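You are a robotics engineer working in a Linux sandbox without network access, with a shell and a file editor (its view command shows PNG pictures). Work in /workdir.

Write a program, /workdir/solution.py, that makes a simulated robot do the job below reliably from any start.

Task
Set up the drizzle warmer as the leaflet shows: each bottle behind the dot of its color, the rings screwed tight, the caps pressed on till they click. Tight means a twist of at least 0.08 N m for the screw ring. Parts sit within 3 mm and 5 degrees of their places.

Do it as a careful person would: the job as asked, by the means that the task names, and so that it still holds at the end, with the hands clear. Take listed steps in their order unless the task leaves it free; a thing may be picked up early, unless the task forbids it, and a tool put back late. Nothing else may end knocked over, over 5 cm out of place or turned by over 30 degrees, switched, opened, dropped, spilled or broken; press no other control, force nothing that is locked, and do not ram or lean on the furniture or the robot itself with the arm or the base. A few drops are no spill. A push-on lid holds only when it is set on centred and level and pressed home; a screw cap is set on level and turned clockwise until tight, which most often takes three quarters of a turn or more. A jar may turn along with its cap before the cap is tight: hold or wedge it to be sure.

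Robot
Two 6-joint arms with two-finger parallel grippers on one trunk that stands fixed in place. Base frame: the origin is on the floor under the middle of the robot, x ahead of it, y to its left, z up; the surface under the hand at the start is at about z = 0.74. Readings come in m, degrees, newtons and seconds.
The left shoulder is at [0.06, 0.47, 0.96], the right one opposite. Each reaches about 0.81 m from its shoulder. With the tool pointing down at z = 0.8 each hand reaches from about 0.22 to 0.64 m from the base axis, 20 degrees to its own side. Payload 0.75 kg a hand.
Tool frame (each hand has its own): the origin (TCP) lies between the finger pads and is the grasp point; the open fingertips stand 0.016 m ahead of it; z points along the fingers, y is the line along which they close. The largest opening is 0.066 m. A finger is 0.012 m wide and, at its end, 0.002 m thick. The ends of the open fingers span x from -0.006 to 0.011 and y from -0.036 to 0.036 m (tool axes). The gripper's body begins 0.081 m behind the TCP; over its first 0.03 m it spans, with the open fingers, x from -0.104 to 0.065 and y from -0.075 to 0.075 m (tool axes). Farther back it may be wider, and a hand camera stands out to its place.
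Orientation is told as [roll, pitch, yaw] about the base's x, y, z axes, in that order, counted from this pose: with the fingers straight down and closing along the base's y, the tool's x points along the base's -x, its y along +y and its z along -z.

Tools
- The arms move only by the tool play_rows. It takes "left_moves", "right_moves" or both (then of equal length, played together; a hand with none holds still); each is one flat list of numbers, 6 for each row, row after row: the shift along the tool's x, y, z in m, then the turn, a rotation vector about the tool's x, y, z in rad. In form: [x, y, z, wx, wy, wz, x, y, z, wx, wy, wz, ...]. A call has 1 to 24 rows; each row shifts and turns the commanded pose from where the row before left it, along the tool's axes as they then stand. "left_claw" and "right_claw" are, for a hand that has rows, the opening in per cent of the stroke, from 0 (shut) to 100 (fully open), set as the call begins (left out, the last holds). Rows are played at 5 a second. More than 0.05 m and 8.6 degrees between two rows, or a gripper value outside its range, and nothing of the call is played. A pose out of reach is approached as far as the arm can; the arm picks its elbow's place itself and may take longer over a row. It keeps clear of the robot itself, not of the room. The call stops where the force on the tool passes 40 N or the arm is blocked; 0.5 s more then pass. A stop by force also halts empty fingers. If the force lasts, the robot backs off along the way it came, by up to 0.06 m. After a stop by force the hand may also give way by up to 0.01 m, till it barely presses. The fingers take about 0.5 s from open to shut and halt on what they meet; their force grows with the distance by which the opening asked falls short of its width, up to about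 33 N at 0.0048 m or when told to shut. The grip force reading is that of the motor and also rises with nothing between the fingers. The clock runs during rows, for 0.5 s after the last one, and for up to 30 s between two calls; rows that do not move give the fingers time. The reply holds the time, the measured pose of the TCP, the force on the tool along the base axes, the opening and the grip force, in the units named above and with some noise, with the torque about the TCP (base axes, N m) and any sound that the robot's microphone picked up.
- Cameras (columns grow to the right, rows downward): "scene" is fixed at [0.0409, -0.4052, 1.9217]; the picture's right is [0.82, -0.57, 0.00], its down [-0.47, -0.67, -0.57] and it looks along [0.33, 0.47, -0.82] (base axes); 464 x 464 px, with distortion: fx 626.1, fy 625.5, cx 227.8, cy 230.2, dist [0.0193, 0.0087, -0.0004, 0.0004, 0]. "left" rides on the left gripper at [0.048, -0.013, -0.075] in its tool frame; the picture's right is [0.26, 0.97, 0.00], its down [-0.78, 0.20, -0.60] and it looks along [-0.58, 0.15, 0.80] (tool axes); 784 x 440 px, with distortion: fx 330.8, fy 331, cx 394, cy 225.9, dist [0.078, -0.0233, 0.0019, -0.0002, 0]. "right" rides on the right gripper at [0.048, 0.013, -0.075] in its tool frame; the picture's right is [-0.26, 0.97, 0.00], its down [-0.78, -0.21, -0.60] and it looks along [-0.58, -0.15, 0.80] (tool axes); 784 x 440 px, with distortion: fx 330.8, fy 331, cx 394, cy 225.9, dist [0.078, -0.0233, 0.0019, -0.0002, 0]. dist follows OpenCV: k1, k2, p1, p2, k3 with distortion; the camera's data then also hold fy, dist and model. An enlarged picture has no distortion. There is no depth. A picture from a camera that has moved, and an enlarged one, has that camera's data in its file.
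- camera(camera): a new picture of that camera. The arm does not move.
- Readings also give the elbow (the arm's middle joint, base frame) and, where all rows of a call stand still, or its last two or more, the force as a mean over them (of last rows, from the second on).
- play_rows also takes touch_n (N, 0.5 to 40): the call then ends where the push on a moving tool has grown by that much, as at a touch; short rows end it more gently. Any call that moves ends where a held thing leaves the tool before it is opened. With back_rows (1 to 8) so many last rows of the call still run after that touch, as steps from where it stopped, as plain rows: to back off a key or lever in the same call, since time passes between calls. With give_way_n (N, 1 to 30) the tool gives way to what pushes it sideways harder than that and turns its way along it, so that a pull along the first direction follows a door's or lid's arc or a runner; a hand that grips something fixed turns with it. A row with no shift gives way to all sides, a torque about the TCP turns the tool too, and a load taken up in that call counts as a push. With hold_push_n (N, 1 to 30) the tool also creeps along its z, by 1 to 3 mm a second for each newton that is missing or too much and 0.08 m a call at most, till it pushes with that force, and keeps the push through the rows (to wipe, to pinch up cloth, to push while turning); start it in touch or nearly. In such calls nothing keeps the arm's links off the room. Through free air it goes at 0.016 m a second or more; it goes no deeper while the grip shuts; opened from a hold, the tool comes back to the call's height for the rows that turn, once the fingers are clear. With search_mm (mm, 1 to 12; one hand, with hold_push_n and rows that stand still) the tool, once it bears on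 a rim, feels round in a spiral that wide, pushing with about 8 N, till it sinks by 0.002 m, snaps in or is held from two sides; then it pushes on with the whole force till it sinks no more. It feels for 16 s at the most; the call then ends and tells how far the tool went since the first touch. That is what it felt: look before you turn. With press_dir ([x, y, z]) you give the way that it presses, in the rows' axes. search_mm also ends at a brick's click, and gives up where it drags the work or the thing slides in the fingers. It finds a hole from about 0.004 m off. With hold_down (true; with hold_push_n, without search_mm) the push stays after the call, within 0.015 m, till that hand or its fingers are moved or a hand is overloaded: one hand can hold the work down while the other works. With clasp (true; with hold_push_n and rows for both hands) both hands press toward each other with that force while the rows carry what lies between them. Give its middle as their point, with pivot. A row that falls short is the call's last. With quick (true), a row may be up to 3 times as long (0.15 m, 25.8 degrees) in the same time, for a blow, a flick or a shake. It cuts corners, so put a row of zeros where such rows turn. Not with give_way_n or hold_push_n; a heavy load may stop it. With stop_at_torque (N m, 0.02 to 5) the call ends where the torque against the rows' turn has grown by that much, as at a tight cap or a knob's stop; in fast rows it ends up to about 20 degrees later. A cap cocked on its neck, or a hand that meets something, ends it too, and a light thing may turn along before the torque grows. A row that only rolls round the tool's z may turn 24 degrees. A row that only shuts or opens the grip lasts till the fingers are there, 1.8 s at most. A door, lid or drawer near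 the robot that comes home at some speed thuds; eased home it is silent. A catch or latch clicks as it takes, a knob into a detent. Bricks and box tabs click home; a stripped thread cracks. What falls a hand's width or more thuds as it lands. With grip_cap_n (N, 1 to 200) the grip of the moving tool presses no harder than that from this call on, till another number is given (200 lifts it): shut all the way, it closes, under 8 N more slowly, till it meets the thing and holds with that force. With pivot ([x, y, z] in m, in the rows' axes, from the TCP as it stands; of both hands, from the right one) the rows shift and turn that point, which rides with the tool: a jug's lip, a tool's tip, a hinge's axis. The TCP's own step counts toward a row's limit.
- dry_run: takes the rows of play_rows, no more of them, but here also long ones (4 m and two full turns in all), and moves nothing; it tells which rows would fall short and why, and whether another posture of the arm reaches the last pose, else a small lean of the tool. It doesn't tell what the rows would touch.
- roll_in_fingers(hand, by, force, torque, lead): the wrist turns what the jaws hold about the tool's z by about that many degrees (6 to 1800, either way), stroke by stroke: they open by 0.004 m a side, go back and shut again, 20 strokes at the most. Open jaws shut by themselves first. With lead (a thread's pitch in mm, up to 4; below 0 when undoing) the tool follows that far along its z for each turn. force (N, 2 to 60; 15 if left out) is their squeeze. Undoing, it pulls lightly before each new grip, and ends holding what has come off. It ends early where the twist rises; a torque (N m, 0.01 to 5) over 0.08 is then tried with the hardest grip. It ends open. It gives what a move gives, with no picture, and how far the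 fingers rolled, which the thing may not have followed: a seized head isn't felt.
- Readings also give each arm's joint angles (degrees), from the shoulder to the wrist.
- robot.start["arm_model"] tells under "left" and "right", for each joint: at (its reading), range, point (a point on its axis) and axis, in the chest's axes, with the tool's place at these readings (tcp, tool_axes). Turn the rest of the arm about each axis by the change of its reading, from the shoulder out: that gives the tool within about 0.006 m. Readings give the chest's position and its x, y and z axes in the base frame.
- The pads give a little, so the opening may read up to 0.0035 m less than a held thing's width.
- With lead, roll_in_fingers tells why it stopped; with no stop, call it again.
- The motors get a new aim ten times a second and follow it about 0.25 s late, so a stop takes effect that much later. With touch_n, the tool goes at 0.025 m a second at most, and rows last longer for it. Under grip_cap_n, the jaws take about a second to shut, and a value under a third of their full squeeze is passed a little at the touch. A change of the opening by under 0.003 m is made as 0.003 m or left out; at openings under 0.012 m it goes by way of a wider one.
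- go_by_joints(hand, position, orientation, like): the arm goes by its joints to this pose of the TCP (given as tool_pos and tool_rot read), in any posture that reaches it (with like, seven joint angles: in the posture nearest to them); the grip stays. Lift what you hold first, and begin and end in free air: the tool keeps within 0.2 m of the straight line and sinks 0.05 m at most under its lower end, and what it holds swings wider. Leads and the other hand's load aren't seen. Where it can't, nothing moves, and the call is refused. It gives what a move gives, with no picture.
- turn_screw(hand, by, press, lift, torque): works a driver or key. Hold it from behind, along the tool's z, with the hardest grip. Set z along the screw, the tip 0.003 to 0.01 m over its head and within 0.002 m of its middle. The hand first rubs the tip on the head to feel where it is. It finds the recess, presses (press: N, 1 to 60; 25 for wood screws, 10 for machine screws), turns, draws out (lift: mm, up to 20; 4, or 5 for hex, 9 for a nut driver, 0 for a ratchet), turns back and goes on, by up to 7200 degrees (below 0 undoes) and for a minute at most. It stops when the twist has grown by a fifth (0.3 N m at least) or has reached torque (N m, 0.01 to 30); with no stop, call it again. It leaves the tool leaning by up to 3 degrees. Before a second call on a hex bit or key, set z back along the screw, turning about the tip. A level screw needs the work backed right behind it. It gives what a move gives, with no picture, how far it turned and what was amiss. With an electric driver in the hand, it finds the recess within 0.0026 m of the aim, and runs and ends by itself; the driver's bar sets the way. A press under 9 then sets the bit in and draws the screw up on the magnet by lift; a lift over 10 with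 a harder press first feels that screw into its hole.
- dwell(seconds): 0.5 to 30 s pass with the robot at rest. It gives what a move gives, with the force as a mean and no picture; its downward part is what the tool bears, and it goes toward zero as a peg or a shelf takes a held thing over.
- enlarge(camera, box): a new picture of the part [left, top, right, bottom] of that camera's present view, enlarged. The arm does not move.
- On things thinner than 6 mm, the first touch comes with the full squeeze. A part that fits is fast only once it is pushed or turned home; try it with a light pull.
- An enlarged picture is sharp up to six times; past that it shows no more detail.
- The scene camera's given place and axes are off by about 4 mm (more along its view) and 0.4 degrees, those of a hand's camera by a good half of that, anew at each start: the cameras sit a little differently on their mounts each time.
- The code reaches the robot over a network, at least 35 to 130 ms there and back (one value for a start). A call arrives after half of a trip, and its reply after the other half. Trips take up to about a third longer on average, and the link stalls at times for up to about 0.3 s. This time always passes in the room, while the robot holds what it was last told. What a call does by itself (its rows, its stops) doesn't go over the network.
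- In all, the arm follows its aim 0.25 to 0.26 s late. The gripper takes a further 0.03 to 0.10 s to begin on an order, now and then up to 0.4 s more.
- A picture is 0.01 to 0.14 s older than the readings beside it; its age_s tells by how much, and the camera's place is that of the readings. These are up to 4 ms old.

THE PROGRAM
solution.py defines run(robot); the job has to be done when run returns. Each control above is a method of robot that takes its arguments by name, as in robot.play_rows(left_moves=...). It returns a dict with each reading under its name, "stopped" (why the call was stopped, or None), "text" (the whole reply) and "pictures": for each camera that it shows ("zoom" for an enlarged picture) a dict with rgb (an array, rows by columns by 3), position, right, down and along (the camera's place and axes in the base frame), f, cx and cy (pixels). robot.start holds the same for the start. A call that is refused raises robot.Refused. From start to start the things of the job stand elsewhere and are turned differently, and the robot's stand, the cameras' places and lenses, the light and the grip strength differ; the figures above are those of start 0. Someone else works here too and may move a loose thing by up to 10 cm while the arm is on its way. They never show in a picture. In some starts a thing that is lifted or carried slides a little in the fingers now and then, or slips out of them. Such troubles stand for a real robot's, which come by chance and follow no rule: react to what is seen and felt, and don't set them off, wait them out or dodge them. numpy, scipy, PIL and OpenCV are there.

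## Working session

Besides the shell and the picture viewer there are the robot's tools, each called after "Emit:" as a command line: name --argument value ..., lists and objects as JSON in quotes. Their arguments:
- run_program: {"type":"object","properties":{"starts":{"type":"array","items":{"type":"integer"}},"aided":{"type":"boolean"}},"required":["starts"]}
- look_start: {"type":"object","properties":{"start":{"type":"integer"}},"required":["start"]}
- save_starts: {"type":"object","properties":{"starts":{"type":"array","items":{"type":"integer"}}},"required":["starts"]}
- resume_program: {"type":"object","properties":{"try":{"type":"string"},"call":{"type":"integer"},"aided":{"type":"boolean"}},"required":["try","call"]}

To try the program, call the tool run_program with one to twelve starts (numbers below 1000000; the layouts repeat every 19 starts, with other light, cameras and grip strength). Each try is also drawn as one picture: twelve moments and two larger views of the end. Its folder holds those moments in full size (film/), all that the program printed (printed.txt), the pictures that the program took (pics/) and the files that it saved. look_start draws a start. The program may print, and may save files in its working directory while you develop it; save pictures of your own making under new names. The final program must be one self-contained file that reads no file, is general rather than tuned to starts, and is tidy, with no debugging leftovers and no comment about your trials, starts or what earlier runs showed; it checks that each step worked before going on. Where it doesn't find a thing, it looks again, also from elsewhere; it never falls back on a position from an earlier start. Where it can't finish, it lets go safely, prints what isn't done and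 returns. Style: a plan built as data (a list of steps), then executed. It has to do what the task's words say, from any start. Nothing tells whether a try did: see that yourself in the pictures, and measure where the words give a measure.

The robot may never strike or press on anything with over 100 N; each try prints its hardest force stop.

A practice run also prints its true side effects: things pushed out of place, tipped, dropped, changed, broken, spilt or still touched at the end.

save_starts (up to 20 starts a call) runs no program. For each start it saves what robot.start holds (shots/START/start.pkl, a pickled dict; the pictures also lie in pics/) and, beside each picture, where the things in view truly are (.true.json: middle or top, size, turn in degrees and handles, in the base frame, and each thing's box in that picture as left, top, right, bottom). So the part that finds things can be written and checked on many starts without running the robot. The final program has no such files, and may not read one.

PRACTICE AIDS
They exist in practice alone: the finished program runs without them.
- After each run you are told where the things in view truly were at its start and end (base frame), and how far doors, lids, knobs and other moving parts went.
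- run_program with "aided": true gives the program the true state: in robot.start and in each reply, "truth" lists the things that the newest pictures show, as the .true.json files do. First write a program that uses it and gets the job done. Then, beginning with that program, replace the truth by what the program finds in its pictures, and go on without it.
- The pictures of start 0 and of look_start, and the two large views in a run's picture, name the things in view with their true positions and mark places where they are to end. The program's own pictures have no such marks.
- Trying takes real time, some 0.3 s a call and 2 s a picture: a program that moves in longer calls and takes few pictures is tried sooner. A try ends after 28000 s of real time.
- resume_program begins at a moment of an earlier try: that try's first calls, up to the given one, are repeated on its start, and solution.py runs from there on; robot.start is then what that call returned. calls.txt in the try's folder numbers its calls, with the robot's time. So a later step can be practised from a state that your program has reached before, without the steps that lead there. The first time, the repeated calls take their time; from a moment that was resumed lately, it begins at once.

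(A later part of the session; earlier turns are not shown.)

```bash
cd /workdir && ls && wc -l src/*.py exp/*.py && cat build.sh
```

```text
__pycache__
build.sh
exp
pics
runs
shots
solution.py
src
start0
tmp
    24 src/00_head.py
    84 src/10_geom.py
    66 src/20_kin.py
    95 src/25_view.py
   252 src/26_shape.py
    99 src/27_parts.py
   222 src/30_arm.py
   162 src/40_calib.py
   106 src/45_map.py
   124 src/46_find.py
    79 exp/ba.py
    47 exp/base.py
    75 exp/boxfit.py
    46 exp/cal0.py
    28 exp/calall.py
     7 exp/crop.py
    51 exp/design.py
    37 exp/dev.py
     6 exp/f1.py
    48 exp/f2.py
    45 exp/f3.py
    14 exp/h1.py
    22 exp/h2.py
    16 exp/h3.py
     5 exp/h4.py
    21 exp/h5.py
     9 exp/h6.py
    18 exp/hough.py
   109 exp/kit.py
    22 exp/lay.py
    13 exp/m1.py
    18 exp/m2.py
    31 exp/model.py
    20 exp/mount.py
    20 exp/noise.py
    17 exp/quant.py
     6 exp/sheet.py
    10 exp/t3.py
    40 exp/t_cal.py
    28 exp/t_cal2.py
    30 exp/t_find.py
    46 exp/x_geo.py
    10 exp/x_lin.py
    19 exp/x_mot.py
    16 exp/x_noz.py
    19 exp/x_q.py
    23 exp/x_ring.py
    21 exp/x_survey.py
    22 exp/x_v.py
  2348 total
#!/bin/bash
# build.sh [extra files appended]
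cd /workdir; cat src/[0-9]*.py "$@" > solution.py; python -m py_compile solution.py
```

```bash
cd /workdir && cat src/00_head.py src/10_geom.py src/20_kin.py src/25_view.py
```

```text
"""Sets up the drizzle warmer as its leaflet shows.

The arms first calibrate themselves from their own pictures. The plan (see PLAN) is then
worked off step by step; every step looks, acts and checks its result.
Lengths are in metres and angles in radians unless a name or a docstring says otherwise.
"""
import itertools

import cv2
import numpy as np
from scipy import ndimage, sparse
from scipy.spatial import ConvexHull
from scipy.spatial.transform import Rotation

MM = 0.001
DEG = np.pi / 180
X, Y, Z = np.eye(3)
TABLE = 0.74


class Setback(Exception):
    """An attempt did not work out; the step may be tried again."""


# ---------------------------------------------------------------------------------------------
# Frames
# ---------------------------------------------------------------------------------------------

def turn(vector):
    """Rotation matrix of a rotation vector."""
    return cv2.Rodrigues(np.asarray(vector, float))[0]


def rotvec(matrix):
    return Rotation.from_matrix(matrix).as_rotvec()


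def frame(position=(0, 0, 0), axes=np.eye(3)):
    out = np.eye(4)
    out[:3, :3], out[:3, 3] = axes, position
    return out


def flat(x, y, z, yaw=0.0):
    return frame((x, y, z), turn(Z * yaw))


def inverse(pose):
    return frame(-pose[:3, 3] @ pose[:3, :3], pose[:3, :3].T)


def apply(pose, points):
    return np.asarray(points, float) @ pose[:3, :3].T + pose[:3, 3]


def shifted(pose, step):
    return frame(pose[:3, 3] + step, pose[:3, :3])


def nudged(pose, twist):
    """The pose shifted by twist[:3] and turned about its own origin by twist[3:]."""
    return frame(pose[:3, 3] + twist[:3], turn(twist[3:]) @ pose[:3, :3])


def difference(pose, other):
    """The twist that nudges `other` onto `pose`."""
    return np.r_[pose[:3, 3] - other[:3, 3], rotvec(pose[:3, :3] @ other[:3, :3].T)]


def swung(pose, point, vector):
    """The pose turned by a rotation vector about a point."""
    spin = turn(vector)
    return frame(point + spin @ (pose[:3, 3] - point), spin @ pose[:3, :3])


def norm(vector):
    return float(np.linalg.norm(vector))


def unit(vectors):
    return vectors / np.maximum(np.linalg.norm(vectors, axis=-1, keepdims=True), 1e-12)


def wrap(angle, period=2 * np.pi):
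    return (angle + period / 2) % period - period / 2


def heading(vector):
    return np.arctan2(vector[1], vector[0])


def yaw_of(pose):
    return heading(pose[:3, 0])


def lean_of(pose):
    """Angle between the pose's z axis and the vertical."""
    return np.arccos(np.clip(pose[2, 2], -1, 1))


DOWN = np.diag([-1.0, 1.0, -1.0])


def hand_pose(position, yaw, tilt=0.0):
    """Tool pose that faces `yaw` and points `tilt` forward of straight down."""
    return frame(position, turn(Z * yaw) @ turn(-Y * tilt) @ DOWN)


# ---------------------------------------------------------------------------------------------
# Arm kinematics
# ---------------------------------------------------------------------------------------------

UPPER_ARM = np.array([0.05955, 0.0, 0.3])
FOREARM = 0.3
HAND = 0.1997
JOINT_LOW = np.array([-170, -95, 28, -165, 8, -170]) * DEG
JOINT_HIGH = np.array([170, 66, 170, 165, 122, 170]) * DEG
LUMPED_MASSES = (1.0, 0.8, 0.9)


class Linkage:
    """Joints: azimuth, shoulder, elbow, forearm roll, wrist pitch, tool spin."""

    def __init__(self, shoulder):
        self.shoulder = np.asarray(shoulder, float)

    def chain(self, q):
        """Tool pose, and the axis and a point of every joint."""
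        base = turn(Z * q[0])
        elbow = self.shoulder + base @ turn(Y * q[1]) @ UPPER_ARM
        forearm = base @ turn(Y * (q[1] + q[2]))
        wrist = elbow + forearm[:, 2] * FOREARM
        rolled = forearm @ turn(Z * q[3])
        tool = rolled @ turn(Y * q[4]) @ turn(Z * q[5])
        axes = np.array([Z, base[:, 1], base[:, 1], forearm[:, 2], rolled[:, 1], tool[:, 2]])
        points = np.array([self.shoulder, self.shoulder, elbow, wrist, wrist, wrist])
        return frame(wrist + tool[:, 2] * HAND, tool), axes, points

    def pose(self, q):
        return self.chain(q)[0]

    def jacobian(self, q):
        tool, axes, points = self.chain(q)
        return np.vstack([np.cross(axes, tool[:3, 3] - points).T, axes.T])

    def gravity(self, q):
        """Rough torque of the arm's own weight on every joint."""
        tool, axes, points = self.chain(q)
        places = (points[2], points[3], points[3] + tool[:3, 2] * HAND / 2)
        torque = np.zeros(6)
        for mass, place, joints in zip(LUMPED_MASSES, places, (2, 3, 6)):
            torque[:joints] -= 9.8 * mass * np.cross(axes, place - points)[:joints, 2]
        return torque

    def joints(self, pose):
        """Elbow-up posture for a tool pose; the arm is stretched toward one out of reach."""
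        reach = pose[:3, 3] - HAND * pose[:3, 2] - self.shoulder
        upper, bend = norm(UPPER_ARM), np.arctan2(UPPER_ARM[0], UPPER_ARM[2])
        span = np.clip(norm(reach), 0.02, upper + FOREARM - 1e-6)
        azimuth = heading(reach)
        shoulder = (np.arctan2(norm(reach[:2]), reach[2]) - bend
                    - np.arccos((upper ** 2 + span ** 2 - FOREARM ** 2) / (2 * upper * span)))
        elbow = np.arccos((span ** 2 - upper ** 2 - FOREARM ** 2) / (2 * upper * FOREARM)) + bend
        wrist = (turn(Z * azimuth) @ turn(Y * (shoulder + elbow))).T @ pose[:3, :3]
        return np.array([azimuth, shoulder, elbow, heading(wrist[:, 2]),
                         np.arccos(np.clip(wrist[2, 2], -1, 1)),
                         np.arctan2(wrist[2, 1], -wrist[2, 0])])

    def margin(self, pose):
        """How far the nearest joint is from its working limit; negative if out of reach."""
        q = self.joints(pose)
        return min((q - JOINT_LOW).min(), (JOINT_HIGH - q).min())


# ---------------------------------------------------------------------------------------------
# Pictures
# ---------------------------------------------------------------------------------------------

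class View:
    """A picture with its lens and the calibrated pose of its camera."""

    def __init__(self, picture, arm=None):
        self.rgb = np.ascontiguousarray(picture["rgb"], np.uint8)
        self.size = np.array(self.rgb.shape[1::-1])
        self.focal = np.array([picture["f"], picture.get("fy", picture["f"])])
        self.centre = np.array([picture["cx"], picture["cy"]])
        self.bend = np.array(picture.get("dist", np.zeros(5)), float)
        self.arm, self.cache = arm, {}
        if arm:
            self.joints, self.opening = arm.q.copy(), arm.opening
            self.pose, self.tool = arm.camera_pose(arm.q, arm.errors), arm.here
        else:
            self.tool = None
            self.pose = frame(picture["position"],
                              np.array([picture[k] for k in ("right", "down", "along")]).T)

    @property
    def eye(self):
        return self.pose[:3, 3]

    def pixels(self, local):
        """Pixels of points given in the camera's frame."""
        spot = local[..., :2] / np.maximum(local[..., 2:], 0.005)
        x, y = spot[..., 0], spot[..., 1]
        k1, k2, p1, p2, _ = self.bend
        square = np.minimum(x * x + y * y, 2.2)
        skew = np.stack([2 * p1 * x * y + p2 * (square + 2 * x * x),
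                         p1 * (square + 2 * y * y) + 2 * p2 * x * y], -1)
        return (spot * (1 + k1 * square + k2 * square ** 2)[..., None] + skew) * self.focal + self.centre

    def project(self, points):
        return self.pixels((np.asarray(points) - self.eye) @ self.pose[:3, :3])

    def normalised(self, pixels):
        lens = np.array([[self.focal[0], 0, self.centre[0]], [0, self.focal[1], self.centre[1]], [0, 0, 1]])
        spots = np.asarray(pixels, float).reshape(-1, 1, 2)
        return cv2.undistortPointsIter(spots, lens, self.bend, None, None, (3, 20, 1e-8))[:, 0]

    def rays(self, pixels):
        spots = self.normalised(pixels)
        return unit(np.c_[spots, np.ones(len(spots))]) @ self.pose[:3, :3].T

    def at_height(self, pixels, height):
        rays = self.rays(pixels)
        return self.eye + rays * ((height - self.eye[2]) / np.minimum(rays[:, 2:], -0.02))

    def scale(self, point):
        """Pixels per metre at a point."""
        return self.focal[0] / max((point - self.eye) @ self.pose[:3, 2], 0.02)

    def shows(self, points, border=0):
        spots = self.project(points)
        ahead = (np.asarray(points) - self.eye) @ self.pose[:3, 2] > 0.02
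        return ahead & np.all((spots > border) & (spots < self.size - 1 - border), axis=-1)

    def behind_fingers(self, points, margin=0.8 * MM):
        """Whether a finger of the camera's own hand stands between points and the lens."""
        hidden = np.zeros(len(points), bool)
        if self.tool is None:
            return hidden
        for side, planes in itertools.product((1, -1), FINGER_PLANES):
            ends = apply(inverse(self.tool), np.vstack([self.eye, points])) * [1, side, 1] - Y * self.opening / 2
            heights = ends @ planes[:, :3].T + planes[:, 3] - margin
            rise = heights[1:] - heights[0]
            crossing = -heights[0] / np.where(abs(rise) < 1e-9, 1e-9, rise)
            enters = np.where(rise < 0, crossing, 0).max(1)
            leaves = np.where(rise >= 0, crossing, 1).min(1)
            hidden |= np.maximum(enters, 0) < np.minimum(leaves, 1)
        return hidden

    @property
    def fingers(self):
        """Mask of the pixels that the camera's own fingers cover, or nearly."""
        if "fingers" not in self.cache:
            grid = np.stack(np.meshgrid(*(np.arange(2, n, 4) for n in self.size)), -1)
            hidden = self.behind_fingers(self.eye + self.rays(grid), 2.5 * MM).reshape(grid.shape[:2])
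            self.cache["fingers"] = cv2.resize(hidden.astype(np.uint8), tuple(self.size), interpolation=0) > 0
        return self.cache["fingers"]

    @property
    def faint(self):
        """Contrast per pixel at which an edge begins to stand out of this picture's grain."""
        if "faint" not in self.cache:
            smooth = np.log(cv2.GaussianBlur(self.rgb.astype(np.float32), (0, 0), 1.0) + 20)
            grain = np.linalg.norm(np.diff(smooth[::3], axis=1), axis=2)
            self.cache["faint"] = 0.008 + 1.5 * float(np.percentile(grain, 35))
        return self.cache["faint"]
```

```bash
cd /workdir && cat src/26_shape.py src/27_parts.py
```

```text
# ---------------------------------------------------------------------------------------------
# Shapes, and fitting their outlines to pictures
# ---------------------------------------------------------------------------------------------

# How the colour changes across an edge, going outward; ANY takes every change.
ANY, LIGHT_IN, DARK_IN, PURPLE_IN, RED_IN = range(5)
CUES = unit(np.array([[0, 0, 0], [-1, -1, -1], [1, 1, 1], [-1, 2, -1], [-2, 1, 1.0]])).astype(np.float32)
BINS = 16
AROUND = (np.arange(97) + 0.5) * 2 * np.pi / 96
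MARCH = np.cumsum(0.6 * MM * 1.13 ** np.arange(28))


class Loft:
    """A stack of circles (z, radius) or rounded boxes (z, half x, half y, radius), given in mm.

    `rims` and `limbs` name the levels and the side bands whose edges show, each with its cue.
    """

    def __init__(self, levels, at=(0, 0), hollow=False, rims=None, limbs=None):
        rows = [row if len(row) == 4 else (row[0], row[1], row[1], row[1]) for row in levels]
        self.levels, self.at = np.array(rows, float) * MM, np.array([*at, 0.0]) * MM
        self.hollow, self.rims, self.limbs = hollow, rims or {}, limbs or {}

    def rim(self, level, angles):
        """Points of a level whose outward directions have these angles."""
        z, half_x, half_y, radius = self.levels[level]
        out = np.c_[np.cos(angles), np.sin(angles), np.zeros(len(angles))]
        return self.at + np.sign(out) * [half_x - radius, half_y - radius, 0] + out * radius + Z * z, out

    def surface(self, spacing):
        """Points all over the side walls."""
        z = self.levels[:, 0]
        heights = np.unique(np.r_[z, np.arange(z[0], z[-1], 2 * spacing)])
        rims = np.array([self.evenly(level, spacing, self.levels[:, 1:3].max(0).sum() * 4)[0] for level in range(len(z))])
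        return np.array([[np.interp(heights, z, column) for column in line.T] for line in rims.transpose(1, 0, 2)]
                        ).transpose(0, 2, 1).reshape(-1, 3)

    def evenly(self, level, spacing, length=None):
        """Evenly spaced points round a level, and their outward directions."""
        points, out = self.rim(level, AROUND)
        way = np.r_[0, np.cumsum(np.linalg.norm(np.diff(points, axis=0), axis=1))]
        stops = np.linspace(0, way[-1], max(12, int((length or way[-1]) / spacing)), endpoint=False)
        points, out = (np.stack([np.interp(stops, way, c) for c in a.T], 1) for a in (points, out))
        return points, unit(out)

    def contains(self, points, slack):
        """Whether points lie more than `slack` inside the side walls."""
        local, z = points - self.at, self.levels[:, 0]
        half_x, half_y, radius = (np.interp(local[..., 2], z, self.levels[:, k]) for k in (1, 2, 3))
        dx, dy = abs(local[..., 0]) - half_x + radius, abs(local[..., 1]) - half_y + radius
        gap = np.hypot(np.maximum(dx, 0), np.maximum(dy, 0)) + np.minimum(np.maximum(dx, dy), 0) - radius
        return (gap < -slack) & (local[..., 2] > z[0] + slack) & (local[..., 2] < z[-1] - slack)

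    def edges(self, eye, spacing):
        """Samples of the edges seen from `eye`, as (points, tangents, outward directions, cue)."""
        for level, cue in self.rims.items():
            points, out = self.evenly(level, spacing)
            yield points, np.cross(Z, out), out, cue
        for band, cue in self.limbs.items():
            (low, out), (high, _) = self.rim(band, AROUND), self.rim(band + 1, AROUND)
            facing = (np.cross(np.cross(Z, out), high - low) * (eye - low)).sum(1)
            for k in np.nonzero(facing[:-1] * facing[1:] < 0)[0]:
                share = facing[k] / (facing[k] - facing[k + 1])
                angle = AROUND[k:k + 1] + share * (AROUND[1] - AROUND[0])
                (start, normal), (end, _) = self.rim(band, angle), self.rim(band + 1, angle)
                yield (*line_samples(start[0], end[0], normal[0], spacing), cue)


def line_samples(start, end, outward, spacing):
    count = max(2, int(norm(end - start) / spacing))
    points = start + (np.arange(count)[:, None] + 0.5) / count * (end - start)
    return points, np.tile(unit(end - start), (count, 1)), np.tile(outward, (count, 1))


class Shape:
    """A solid made of lofts, less the hollow ones."""

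    def __init__(self, *lofts):
        self.lofts = lofts
        solid = [loft for loft in lofts if not loft.hollow]
        self.height = max(loft.levels[:, 0].max() for loft in solid)
        self.half = np.max([loft.levels[:, 1:3].max(0) + abs(loft.at[:2]) for loft in solid], axis=0)
        self.radius = max(norm(self.half - solid[0].levels[0, 3]) + solid[0].levels[0, 3], self.half.max())
        self.surface = np.vstack([loft.surface(2.5 * MM) for loft in solid])

    def contains(self, points, slack=0.15 * MM):
        inside = np.any([loft.contains(points, slack) for loft in self.lofts if not loft.hollow], axis=0)
        for loft in self.lofts:
            if loft.hollow:
                inside &= ~loft.contains(points, -slack)
        return inside

    def hides(self, points, eye, slack=0.15 * MM):
        """Whether the solid stands between points and the eye (both in its own frame)."""
        ways = unit(eye - points)
        reach = norm([self.radius, self.height / 2])
        first = np.maximum(((Z * self.height / 2 - points) * ways).sum(1) - reach, 0)
        steps = np.r_[MARCH, np.linspace(0, 2 * reach, 30)[1:]]
        return self.contains(points[:, None] + ways[:, None] * (first[:, None] + steps)[..., None], slack).any(1)

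    def edges(self, eye, spacing):
        return [edge for loft in self.lofts for edge in loft.edges(eye, spacing)]


class Outline:
    """The samples of a posed shape's edges that one view shows."""

    def __init__(self, shape, pose, view, others=(), pixels=6.0):
        eye = apply(inverse(pose), view.eye)
        edges = shape.edges(eye, max(pixels / view.scale(pose[:3, 3]), shape.radius / 45))
        points, tangents, outward = (np.vstack([edge[k] for edge in edges]) for k in range(3))
        cues = np.concatenate([np.full(len(edge[0]), edge[3]) for edge in edges])
        facing = ~shape.hides(points, eye)
        points = apply(pose, points)
        spots = view.project(points)
        along = unit(view.project(points + 1e-4 * tangents @ pose[:3, :3].T) - spots)
        normals = np.c_[-along[:, 1], along[:, 0]]
        out = ((view.project(points + 1e-4 * outward @ pose[:3, :3].T) - spots) * normals).sum(1)
        shown = facing & view.shows(points, 4)
        if shape is not FINGERTIPS:
            shown &= ~view.behind_fingers(points)
        for other, place in others:
            if shown.any():
                shown[shown] = ~other.hides(apply(inverse(place), points[shown]),
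                                            apply(inverse(place), view.eye), -0.7 * MM)
        self.view, self.share = view, shown.sum() / max(facing.sum(), 1)
        self.points, self.spots, self.cues = points[shown], spots[shown], cues[shown]
        self.normals = (normals * np.where(out < 0, -1, 1)[:, None])[shown]

    def slopes(self, origin, freedom):
        """Pixel motion of every sample for each column of `freedom` (twists about `origin`)."""
        moves = freedom[:3].T[:, None] + np.cross(freedom[3:].T[:, None], self.points - origin)
        return (self.view.project(self.points + 0.01 * moves) - self.spots).transpose(1, 2, 0) / 0.01

    def nearest_edges(self, reach=4):
        """Distance along each normal to the best edge near the sample, and that edge's clearness."""
        steps = np.arange(-reach - 3, reach + 3.1, 0.5)
        along = self.normals[:, ::-1] * [-1, 1]
        grid = (self.spots[:, None] + steps[:, None] * self.normals[:, None]).astype(np.float32)
        colours = self.view.rgb.astype(np.float32)
        lines = np.mean([cv2.remap(colours, grid + (k * along[:, None]).astype(np.float32), None,
                                   cv2.INTER_LINEAR, borderMode=cv2.BORDER_REPLICATE)
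                         for k in (-2, -1, 0, 1, 2)], axis=0)
        change = 2 * ndimage.gaussian_filter1d(lines, 1.6, axis=1, order=1) / (lines.mean(1, keepdims=True) + 20)
        strength = np.where((self.cues == ANY)[:, None], np.linalg.norm(change, axis=2),
                            np.einsum("nkc,nc->nk", change, CUES[self.cues]))
        before, here, after = strength[:, :-2], strength[:, 1:-1], strength[:, 2:]
        peaks = np.where((here >= before) & (here > after), clearness(here, self.view), 0)
        best = (peaks * np.exp(-0.5 * (steps[1:-1] / (0.6 * reach)) ** 2)).argmax(1)
        a, b, c, clear = (values[np.arange(len(best)), best] for values in (before, here, after, peaks))
        return steps[1:-1][best] + 0.25 * np.clip((c - a) / np.maximum(2 * b - a - c, 1e-6), -1, 1), clear


def clearness(strength, view):
    """Maps an edge's contrast per pixel to 0..1."""
    power = np.maximum(strength, 0) ** 2
    return power / (power + view.faint ** 2)


def edge_maps(view, cue, shrink, slack):
    """For every direction, how clearly an edge of this cue lies within `slack` of each pixel."""
    if (cue, shrink) not in view.cache:
        small = cv2.resize(view.rgb, None, fx=1 / shrink, fy=1 / shrink, interpolation=cv2.INTER_AREA)
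        smooth = np.log(cv2.GaussianBlur(small.astype(np.float32), (0, 0), 0.9) + 20)
        dx, dy = (cv2.Sobel(smooth, cv2.CV_32F, i, 1 - i, scale=0.125) for i in (1, 0))
        if cue == ANY:
            xx, xy, yy = (dx * dx).sum(2), (dx * dy).sum(2), (dy * dy).sum(2)
            size, angle = np.sqrt(xx + yy), 0.5 * np.arctan2(2 * xy, xx - yy)
        else:
            size, angle = cv2.cartToPolar(dx @ CUES[cue], dy @ CUES[cue])
        clear = 255 * clearness(size, view) * (0.4 + 0.6 * size / (cv2.dilate(size, np.ones((3, 3))) + 1e-6))
        agree = [np.cos(angle - k * np.float32(2 * np.pi / BINS)) for k in range(BINS)]
        view.cache[cue, shrink] = [(clear * np.square(np.square(a * a * (a > 0) if cue else a * a))).astype(np.uint8)
                                   for a in agree]
    if not slack:
        return np.array(view.cache[cue, shrink])
    box = (2 * slack + 1,) * 2
    return np.array([cv2.blur(cv2.dilate(m, np.ones(box)), box) for m in view.cache[cue, shrink]])


def search(outlines, origin, freedom):
    """Coarse to fine: the mix of the freedoms that lays most samples on edges."""
    random = np.random.default_rng(0)
    outlines = [o for o in outlines if len(o.points)]
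    slopes = [o.slopes(origin, freedom) for o in outlines]
    sway = np.sqrt(np.vstack([(s ** 2).sum(1) for s in slopes]).mean(0))
    trials = 1.3 * random.normal(size=(3000, len(sway)))
    blur = max(norm(sway) / 7, 1.0)
    for _ in range(5):
        score, count = -0.006 * (trials ** 2).sum(1), sum(min(len(o.points), 160) for o in outlines)
        for outline, slope in zip(outlines, slopes):
            some = np.linspace(0, len(slope) - 1, min(len(slope), 160)).astype(int)
            shrink = 2 if outline.view.focal[0] > 600 or blur > 3 else 1
            bins = np.round(np.arctan2(*outline.normals[some].T[::-1]) * BINS / (2 * np.pi)).astype(int) % BINS
            spots = (outline.spots[some, :, None] + slope[some] @ trials.T + 0.5) / shrink
            for cue in set(outline.cues[some]):
                maps = edge_maps(outline.view, cue, shrink, int(blur / shrink))
                own = outline.cues[some] == cue
                u, v = (np.clip(spots[own, k], 0, maps.shape[2 - k] - 1).astype(int) for k in (0, 1))
                score += maps[bins[own, None], v, u].sum(0) / (255.0 * count)
        best = trials[np.argsort(-score)[:60]]
        jitter = np.minimum(0.8 * blur / np.maximum(sway, 1e-6), 0.4)
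        trials = np.vstack([best, np.repeat(best, 24, 0) + jitter * random.normal(size=(1440, len(sway)))])
        blur = max(blur * 0.55, 0.7)
    return best[0]


class Fit:
    """A shape fitted to views, starting from `pose` and free along the 1-sigma twists in `freedom`.

    `support` is the share of the shown outline that lies on edges, `share` how much of it shows.
    """

    def __init__(self, shape, pose, views, freedom, others=(), coarse=True):
        self.pose, self.support, self.share = pose, 0.0, 0.0
        origin, state = pose[:3, 3], np.zeros(freedom.shape[1])
        for reach in ([None] if coarse else []) + [4, 3, 2, 2]:
            self.outlines = [o for o in (Outline(shape, self.pose, v, others) for v in views) if len(o.points)]
            if sum(len(o.points) for o in self.outlines) < 12:
                self.support = 0.0
                return
            if reach is None:
                state = search(self.outlines, origin, freedom)
            else:
                state = self.refined(state, freedom, reach)
            self.pose = nudged(pose, freedom @ state)
        self.share = max(o.share for o in self.outlines)

    def refined(self, state, freedom, reach):
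        slope = np.vstack([np.einsum("nak,na->nk", o.slopes(self.pose[:3, 3], freedom), o.normals)
                           for o in self.outlines])
        gap, clear = np.hstack([o.nearest_edges(reach) for o in self.outlines])
        near = np.concatenate([np.full(len(o.points), np.hypot(0.7, 0.1 * MM * o.view.scale(self.pose[:3, 3])))
                               for o in self.outlines])
        change = np.zeros(len(state))
        for _ in range(4):
            agree = clear / (1 + ((gap - slope @ change) / near) ** 2) ** 2
            weight = agree / near ** 2 * min(1, 60 / len(gap))
            normal = slope.T @ (slope * weight[:, None]) + np.eye(len(state))
            change = np.linalg.solve(normal, slope.T @ (weight * gap) - state)
        self.support = float((clear / (1 + ((gap - slope @ change) / (1.5 * near)) ** 4)).mean())
        self.covariance = freedom @ np.linalg.inv(normal) @ freedom.T
        return state + change


def freedoms(shift=(0, 0, 0), spin=(0, 0, 0), axes=np.eye(3), lever=(0, 0, 0)):
    """Twists along and about `axes` (mm, degrees); `lever` leads from the turns' centre to the origin."""
    shifts = [np.r_[axis * size * MM, 0, 0, 0] for axis, size in zip(axes.T, shift) if size]
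    spins = [np.r_[np.cross(axis, lever), axis] * size * DEG for axis, size in zip(axes.T, spin) if size]
    return np.array(shifts + spins).T


# ---------------------------------------------------------------------------------------------
# The kit and the gripper. Every part's origin is the middle of its foot. The warmer's origin lies
# under the middle of its well, its x axis runs along the well and its dots are on the -y side.
# ---------------------------------------------------------------------------------------------

SLOT_X = (-84, -28, 28, 84)
DOT_Y, DOT_RADIUS = -46, 9.4
PROBE_HOLE = (135, 0)

WARMER = Shape(
    Loft([(0, 152, 56, 8), (50, 152, 56, 8)], at=(0, -12), rims={1: LIGHT_IN}),
    Loft([(16, 115.8, 25.8, 1.5), (50, 115.8, 25.8, 1.5)], hollow=True, rims={1: DARK_IN}),
    Loft([(20, 2.6, 2.6, 1.6), (50, 2.6, 2.6, 1.6)], at=PROBE_HOLE, hollow=True, rims={1: DARK_IN}),
    *[Loft([(49.9, DOT_RADIUS), (50, DOT_RADIUS)], at=(x, DOT_Y), rims={1: DARK_IN}) for x in SLOT_X])
LINER = Shape(
    Loft([(0, 114.8, 24.8, 5.5), (45.2, 114.8, 24.8, 5.5)], rims={1: PURPLE_IN}),
    Loft([(2, 112.6, 22.6, 4), (46, 112.6, 22.6, 4)], hollow=True))
COVER = Shape(
    Loft([(0, 119, 29, 1), (13, 119, 29, 1)], rims={1: PURPLE_IN}),
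    Loft([(0, 116, 26, 1), (9, 116, 26, 1)], hollow=True),
    *[Loft([(9, 18.8, 18.8, 7), (13, 18.8, 18.8, 7)], at=(x, 0), hollow=True, rims={0: ANY, 1: ANY}) for x in SLOT_X])
BOTTLE = Shape(
    Loft([(0, 18, 18, 6.5), (78, 18, 18, 6.5), (86, 12.5, 12.5, 4.5)], rims={0: ANY, 1: ANY}, limbs={0: ANY}),
    Loft([(86, 11.5), (93, 11.5), (94, 12.2), (100.5, 12.2), (102, 11.4)], rims={4: ANY}),
    Loft([(102, 7.9), (107.8, 7.9), (110, 6.5)], rims={2: ANY}, limbs={0: ANY}),
    Loft([(110, 5), (110.05, 5)], rims={1: DARK_IN}))
NOZZLE = Shape(
    Loft([(0, 12), (2, 12)], rims={1: ANY}),
    Loft([(2, 9.5), (13, 9.5), (24, 6.05)], rims={0: ANY, 2: ANY}, limbs={0: ANY, 1: ANY}),
    Loft([(24, 4), (31.3, 4), (33, 2.8)], rims={2: ANY}, limbs={0: ANY}),
    Loft([(30, 1.3), (33, 1.3)], hollow=True, rims={1: DARK_IN}))
RING = Shape(
    Loft([(0, 16.4), (13, 16.4), (14, 15.6)], rims={0: ANY, 1: PURPLE_IN}, limbs={0: ANY}),
    Loft([(0, 13), (11.3, 13), (11.4, 10.3), (14, 10.3)], hollow=True, rims={3: ANY}))
CAP = Shape(
    Loft([(0, 7), (9.4, 7), (16, 7), (18, 6.3), (19, 5.4)], rims={0: ANY, 1: ANY, 3: ANY, 4: ANY}, limbs={0: ANY, 1: ANY}),
    Loft([(0, 4.3), (9, 4.3)], hollow=True, rims={0: DARK_IN}))
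PROBE = Shape(
    Loft([(66, 4), (68.3, 14.4), (79.3, 14.4), (80.5, 13)], rims={1: ANY, 2: ANY, 3: ANY}, limbs={1: ANY}),
    Loft([(0, 0.5), (3, 2), (66, 2)], limbs={0: ANY, 1: ANY}))


class Kind:
    """A sort of part.

    period: the turn about its axis after which it looks the same (0 if round);
    rests: the ways it can lie on the table, as (lean of its axis, height of its origin);
    grip: how far above its foot the fingertips go; width: its width there; tint: how its colour
    differs from the table's; marks: points on it (mm) that help to calibrate the arms.
    """

    def __init__(self, name, shape, count, period, rests, grip=0, width=0, tint=None, marks=()):
        self.name, self.shape, self.count, self.period, self.tint = name, shape, count, period * DEG, tint
        self.grip, self.width, self.marks = grip * MM, width * MM, marks
        self.rests = [frame((-np.sin(lean * DEG) * shape.height / 2, 0, lift * MM), turn(Y * lean * DEG))
                      for lean, lift in rests]


UPRIGHT = (0, 0)
PURPLE, RED = unit(np.array([[1, -6, 5], [9, -5, -4.0]]))
KINDS = {kind.name: kind for kind in (
    Kind("warmer", WARMER, 1, 360, [UPRIGHT], marks=[(x, y, 50) for x in (-100, 100) for y in (-46, 26)]),
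    Kind("cover", COVER, 1, 180, [UPRIGHT], grip=3, width=58, tint=PURPLE, marks=[(-84, 0, 12), (84, 0, 12)]),
    Kind("liner", LINER, 1, 180, [UPRIGHT], grip=37, width=50),
    Kind("bottle", BOTTLE, 4, 90, [UPRIGHT, (90, 18)], grip=90, width=24.4, marks=[(0, 0, 85)]),
    Kind("ring", RING, 4, 0, [UPRIGHT, (90, 16.4), (180, 14)], grip=4, width=32.8, tint=PURPLE,
         marks=[(0, 0, 11)]),
    Kind("cap", CAP, 4, 0, [UPRIGHT, (90, 7), (180, 19)], grip=5, width=14, tint=RED),
    Kind("thermometer", PROBE, 1, 0, [(79.3, 1.4)], grip=71, width=28.8),
    Kind("nozzle", NOZZLE, 4, 0, [UPRIGHT, (105, 12.1)], grip=5, width=19))}

# One finger in the tool frame (mm), with y counted outward from its tip.
FINGER_PIECES = [np.array([[-0.9, 0, 16.3], [9.4, 0, 16.5], [9.4, 2, 16.5], [-0.9, 2, 16.3],
                           [-24, 6.3, -48], [20.3, 5.4, -38], [20.3, 24.4, -38], [-24, 30, -48]]),
                 np.array([(x, y, z) for x, z in ((15, -37), (26, -45), (28, -51), (25, -57), (20, -71),
                                                  (-31, -71), (-30, -50)) for y in (6, 30)])]
FINGER_PLANES = [ConvexHull(piece * MM).equations for piece in FINGER_PIECES]
FINGER_EDGES = [([9.38, 0, 16.51], [-0.87, -0.16, 16.2], Z),
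                ([-0.87, -0.16, 16.2], [-15.22, 3.78, -23.8], -X),
                ([9.19, 2.89, 14.56], [14.97, 14.44, -13.44], X)]


class Fingertips:
    """The edges that the open fingers show against the room."""
    radius = 0.04

    @staticmethod
    def edges(eye, spacing):
        return [(*line_samples(*((np.array([start, end]) * MM + Y * STROKE / 2) * [1, side, 1]), out, spacing), DARK_IN)
                for start, end, out in FINGER_EDGES for side in (1, -1)]

    @staticmethod
    def hides(points, eye):
        return np.zeros(len(points), bool)


FINGERTIPS = Fingertips()
```

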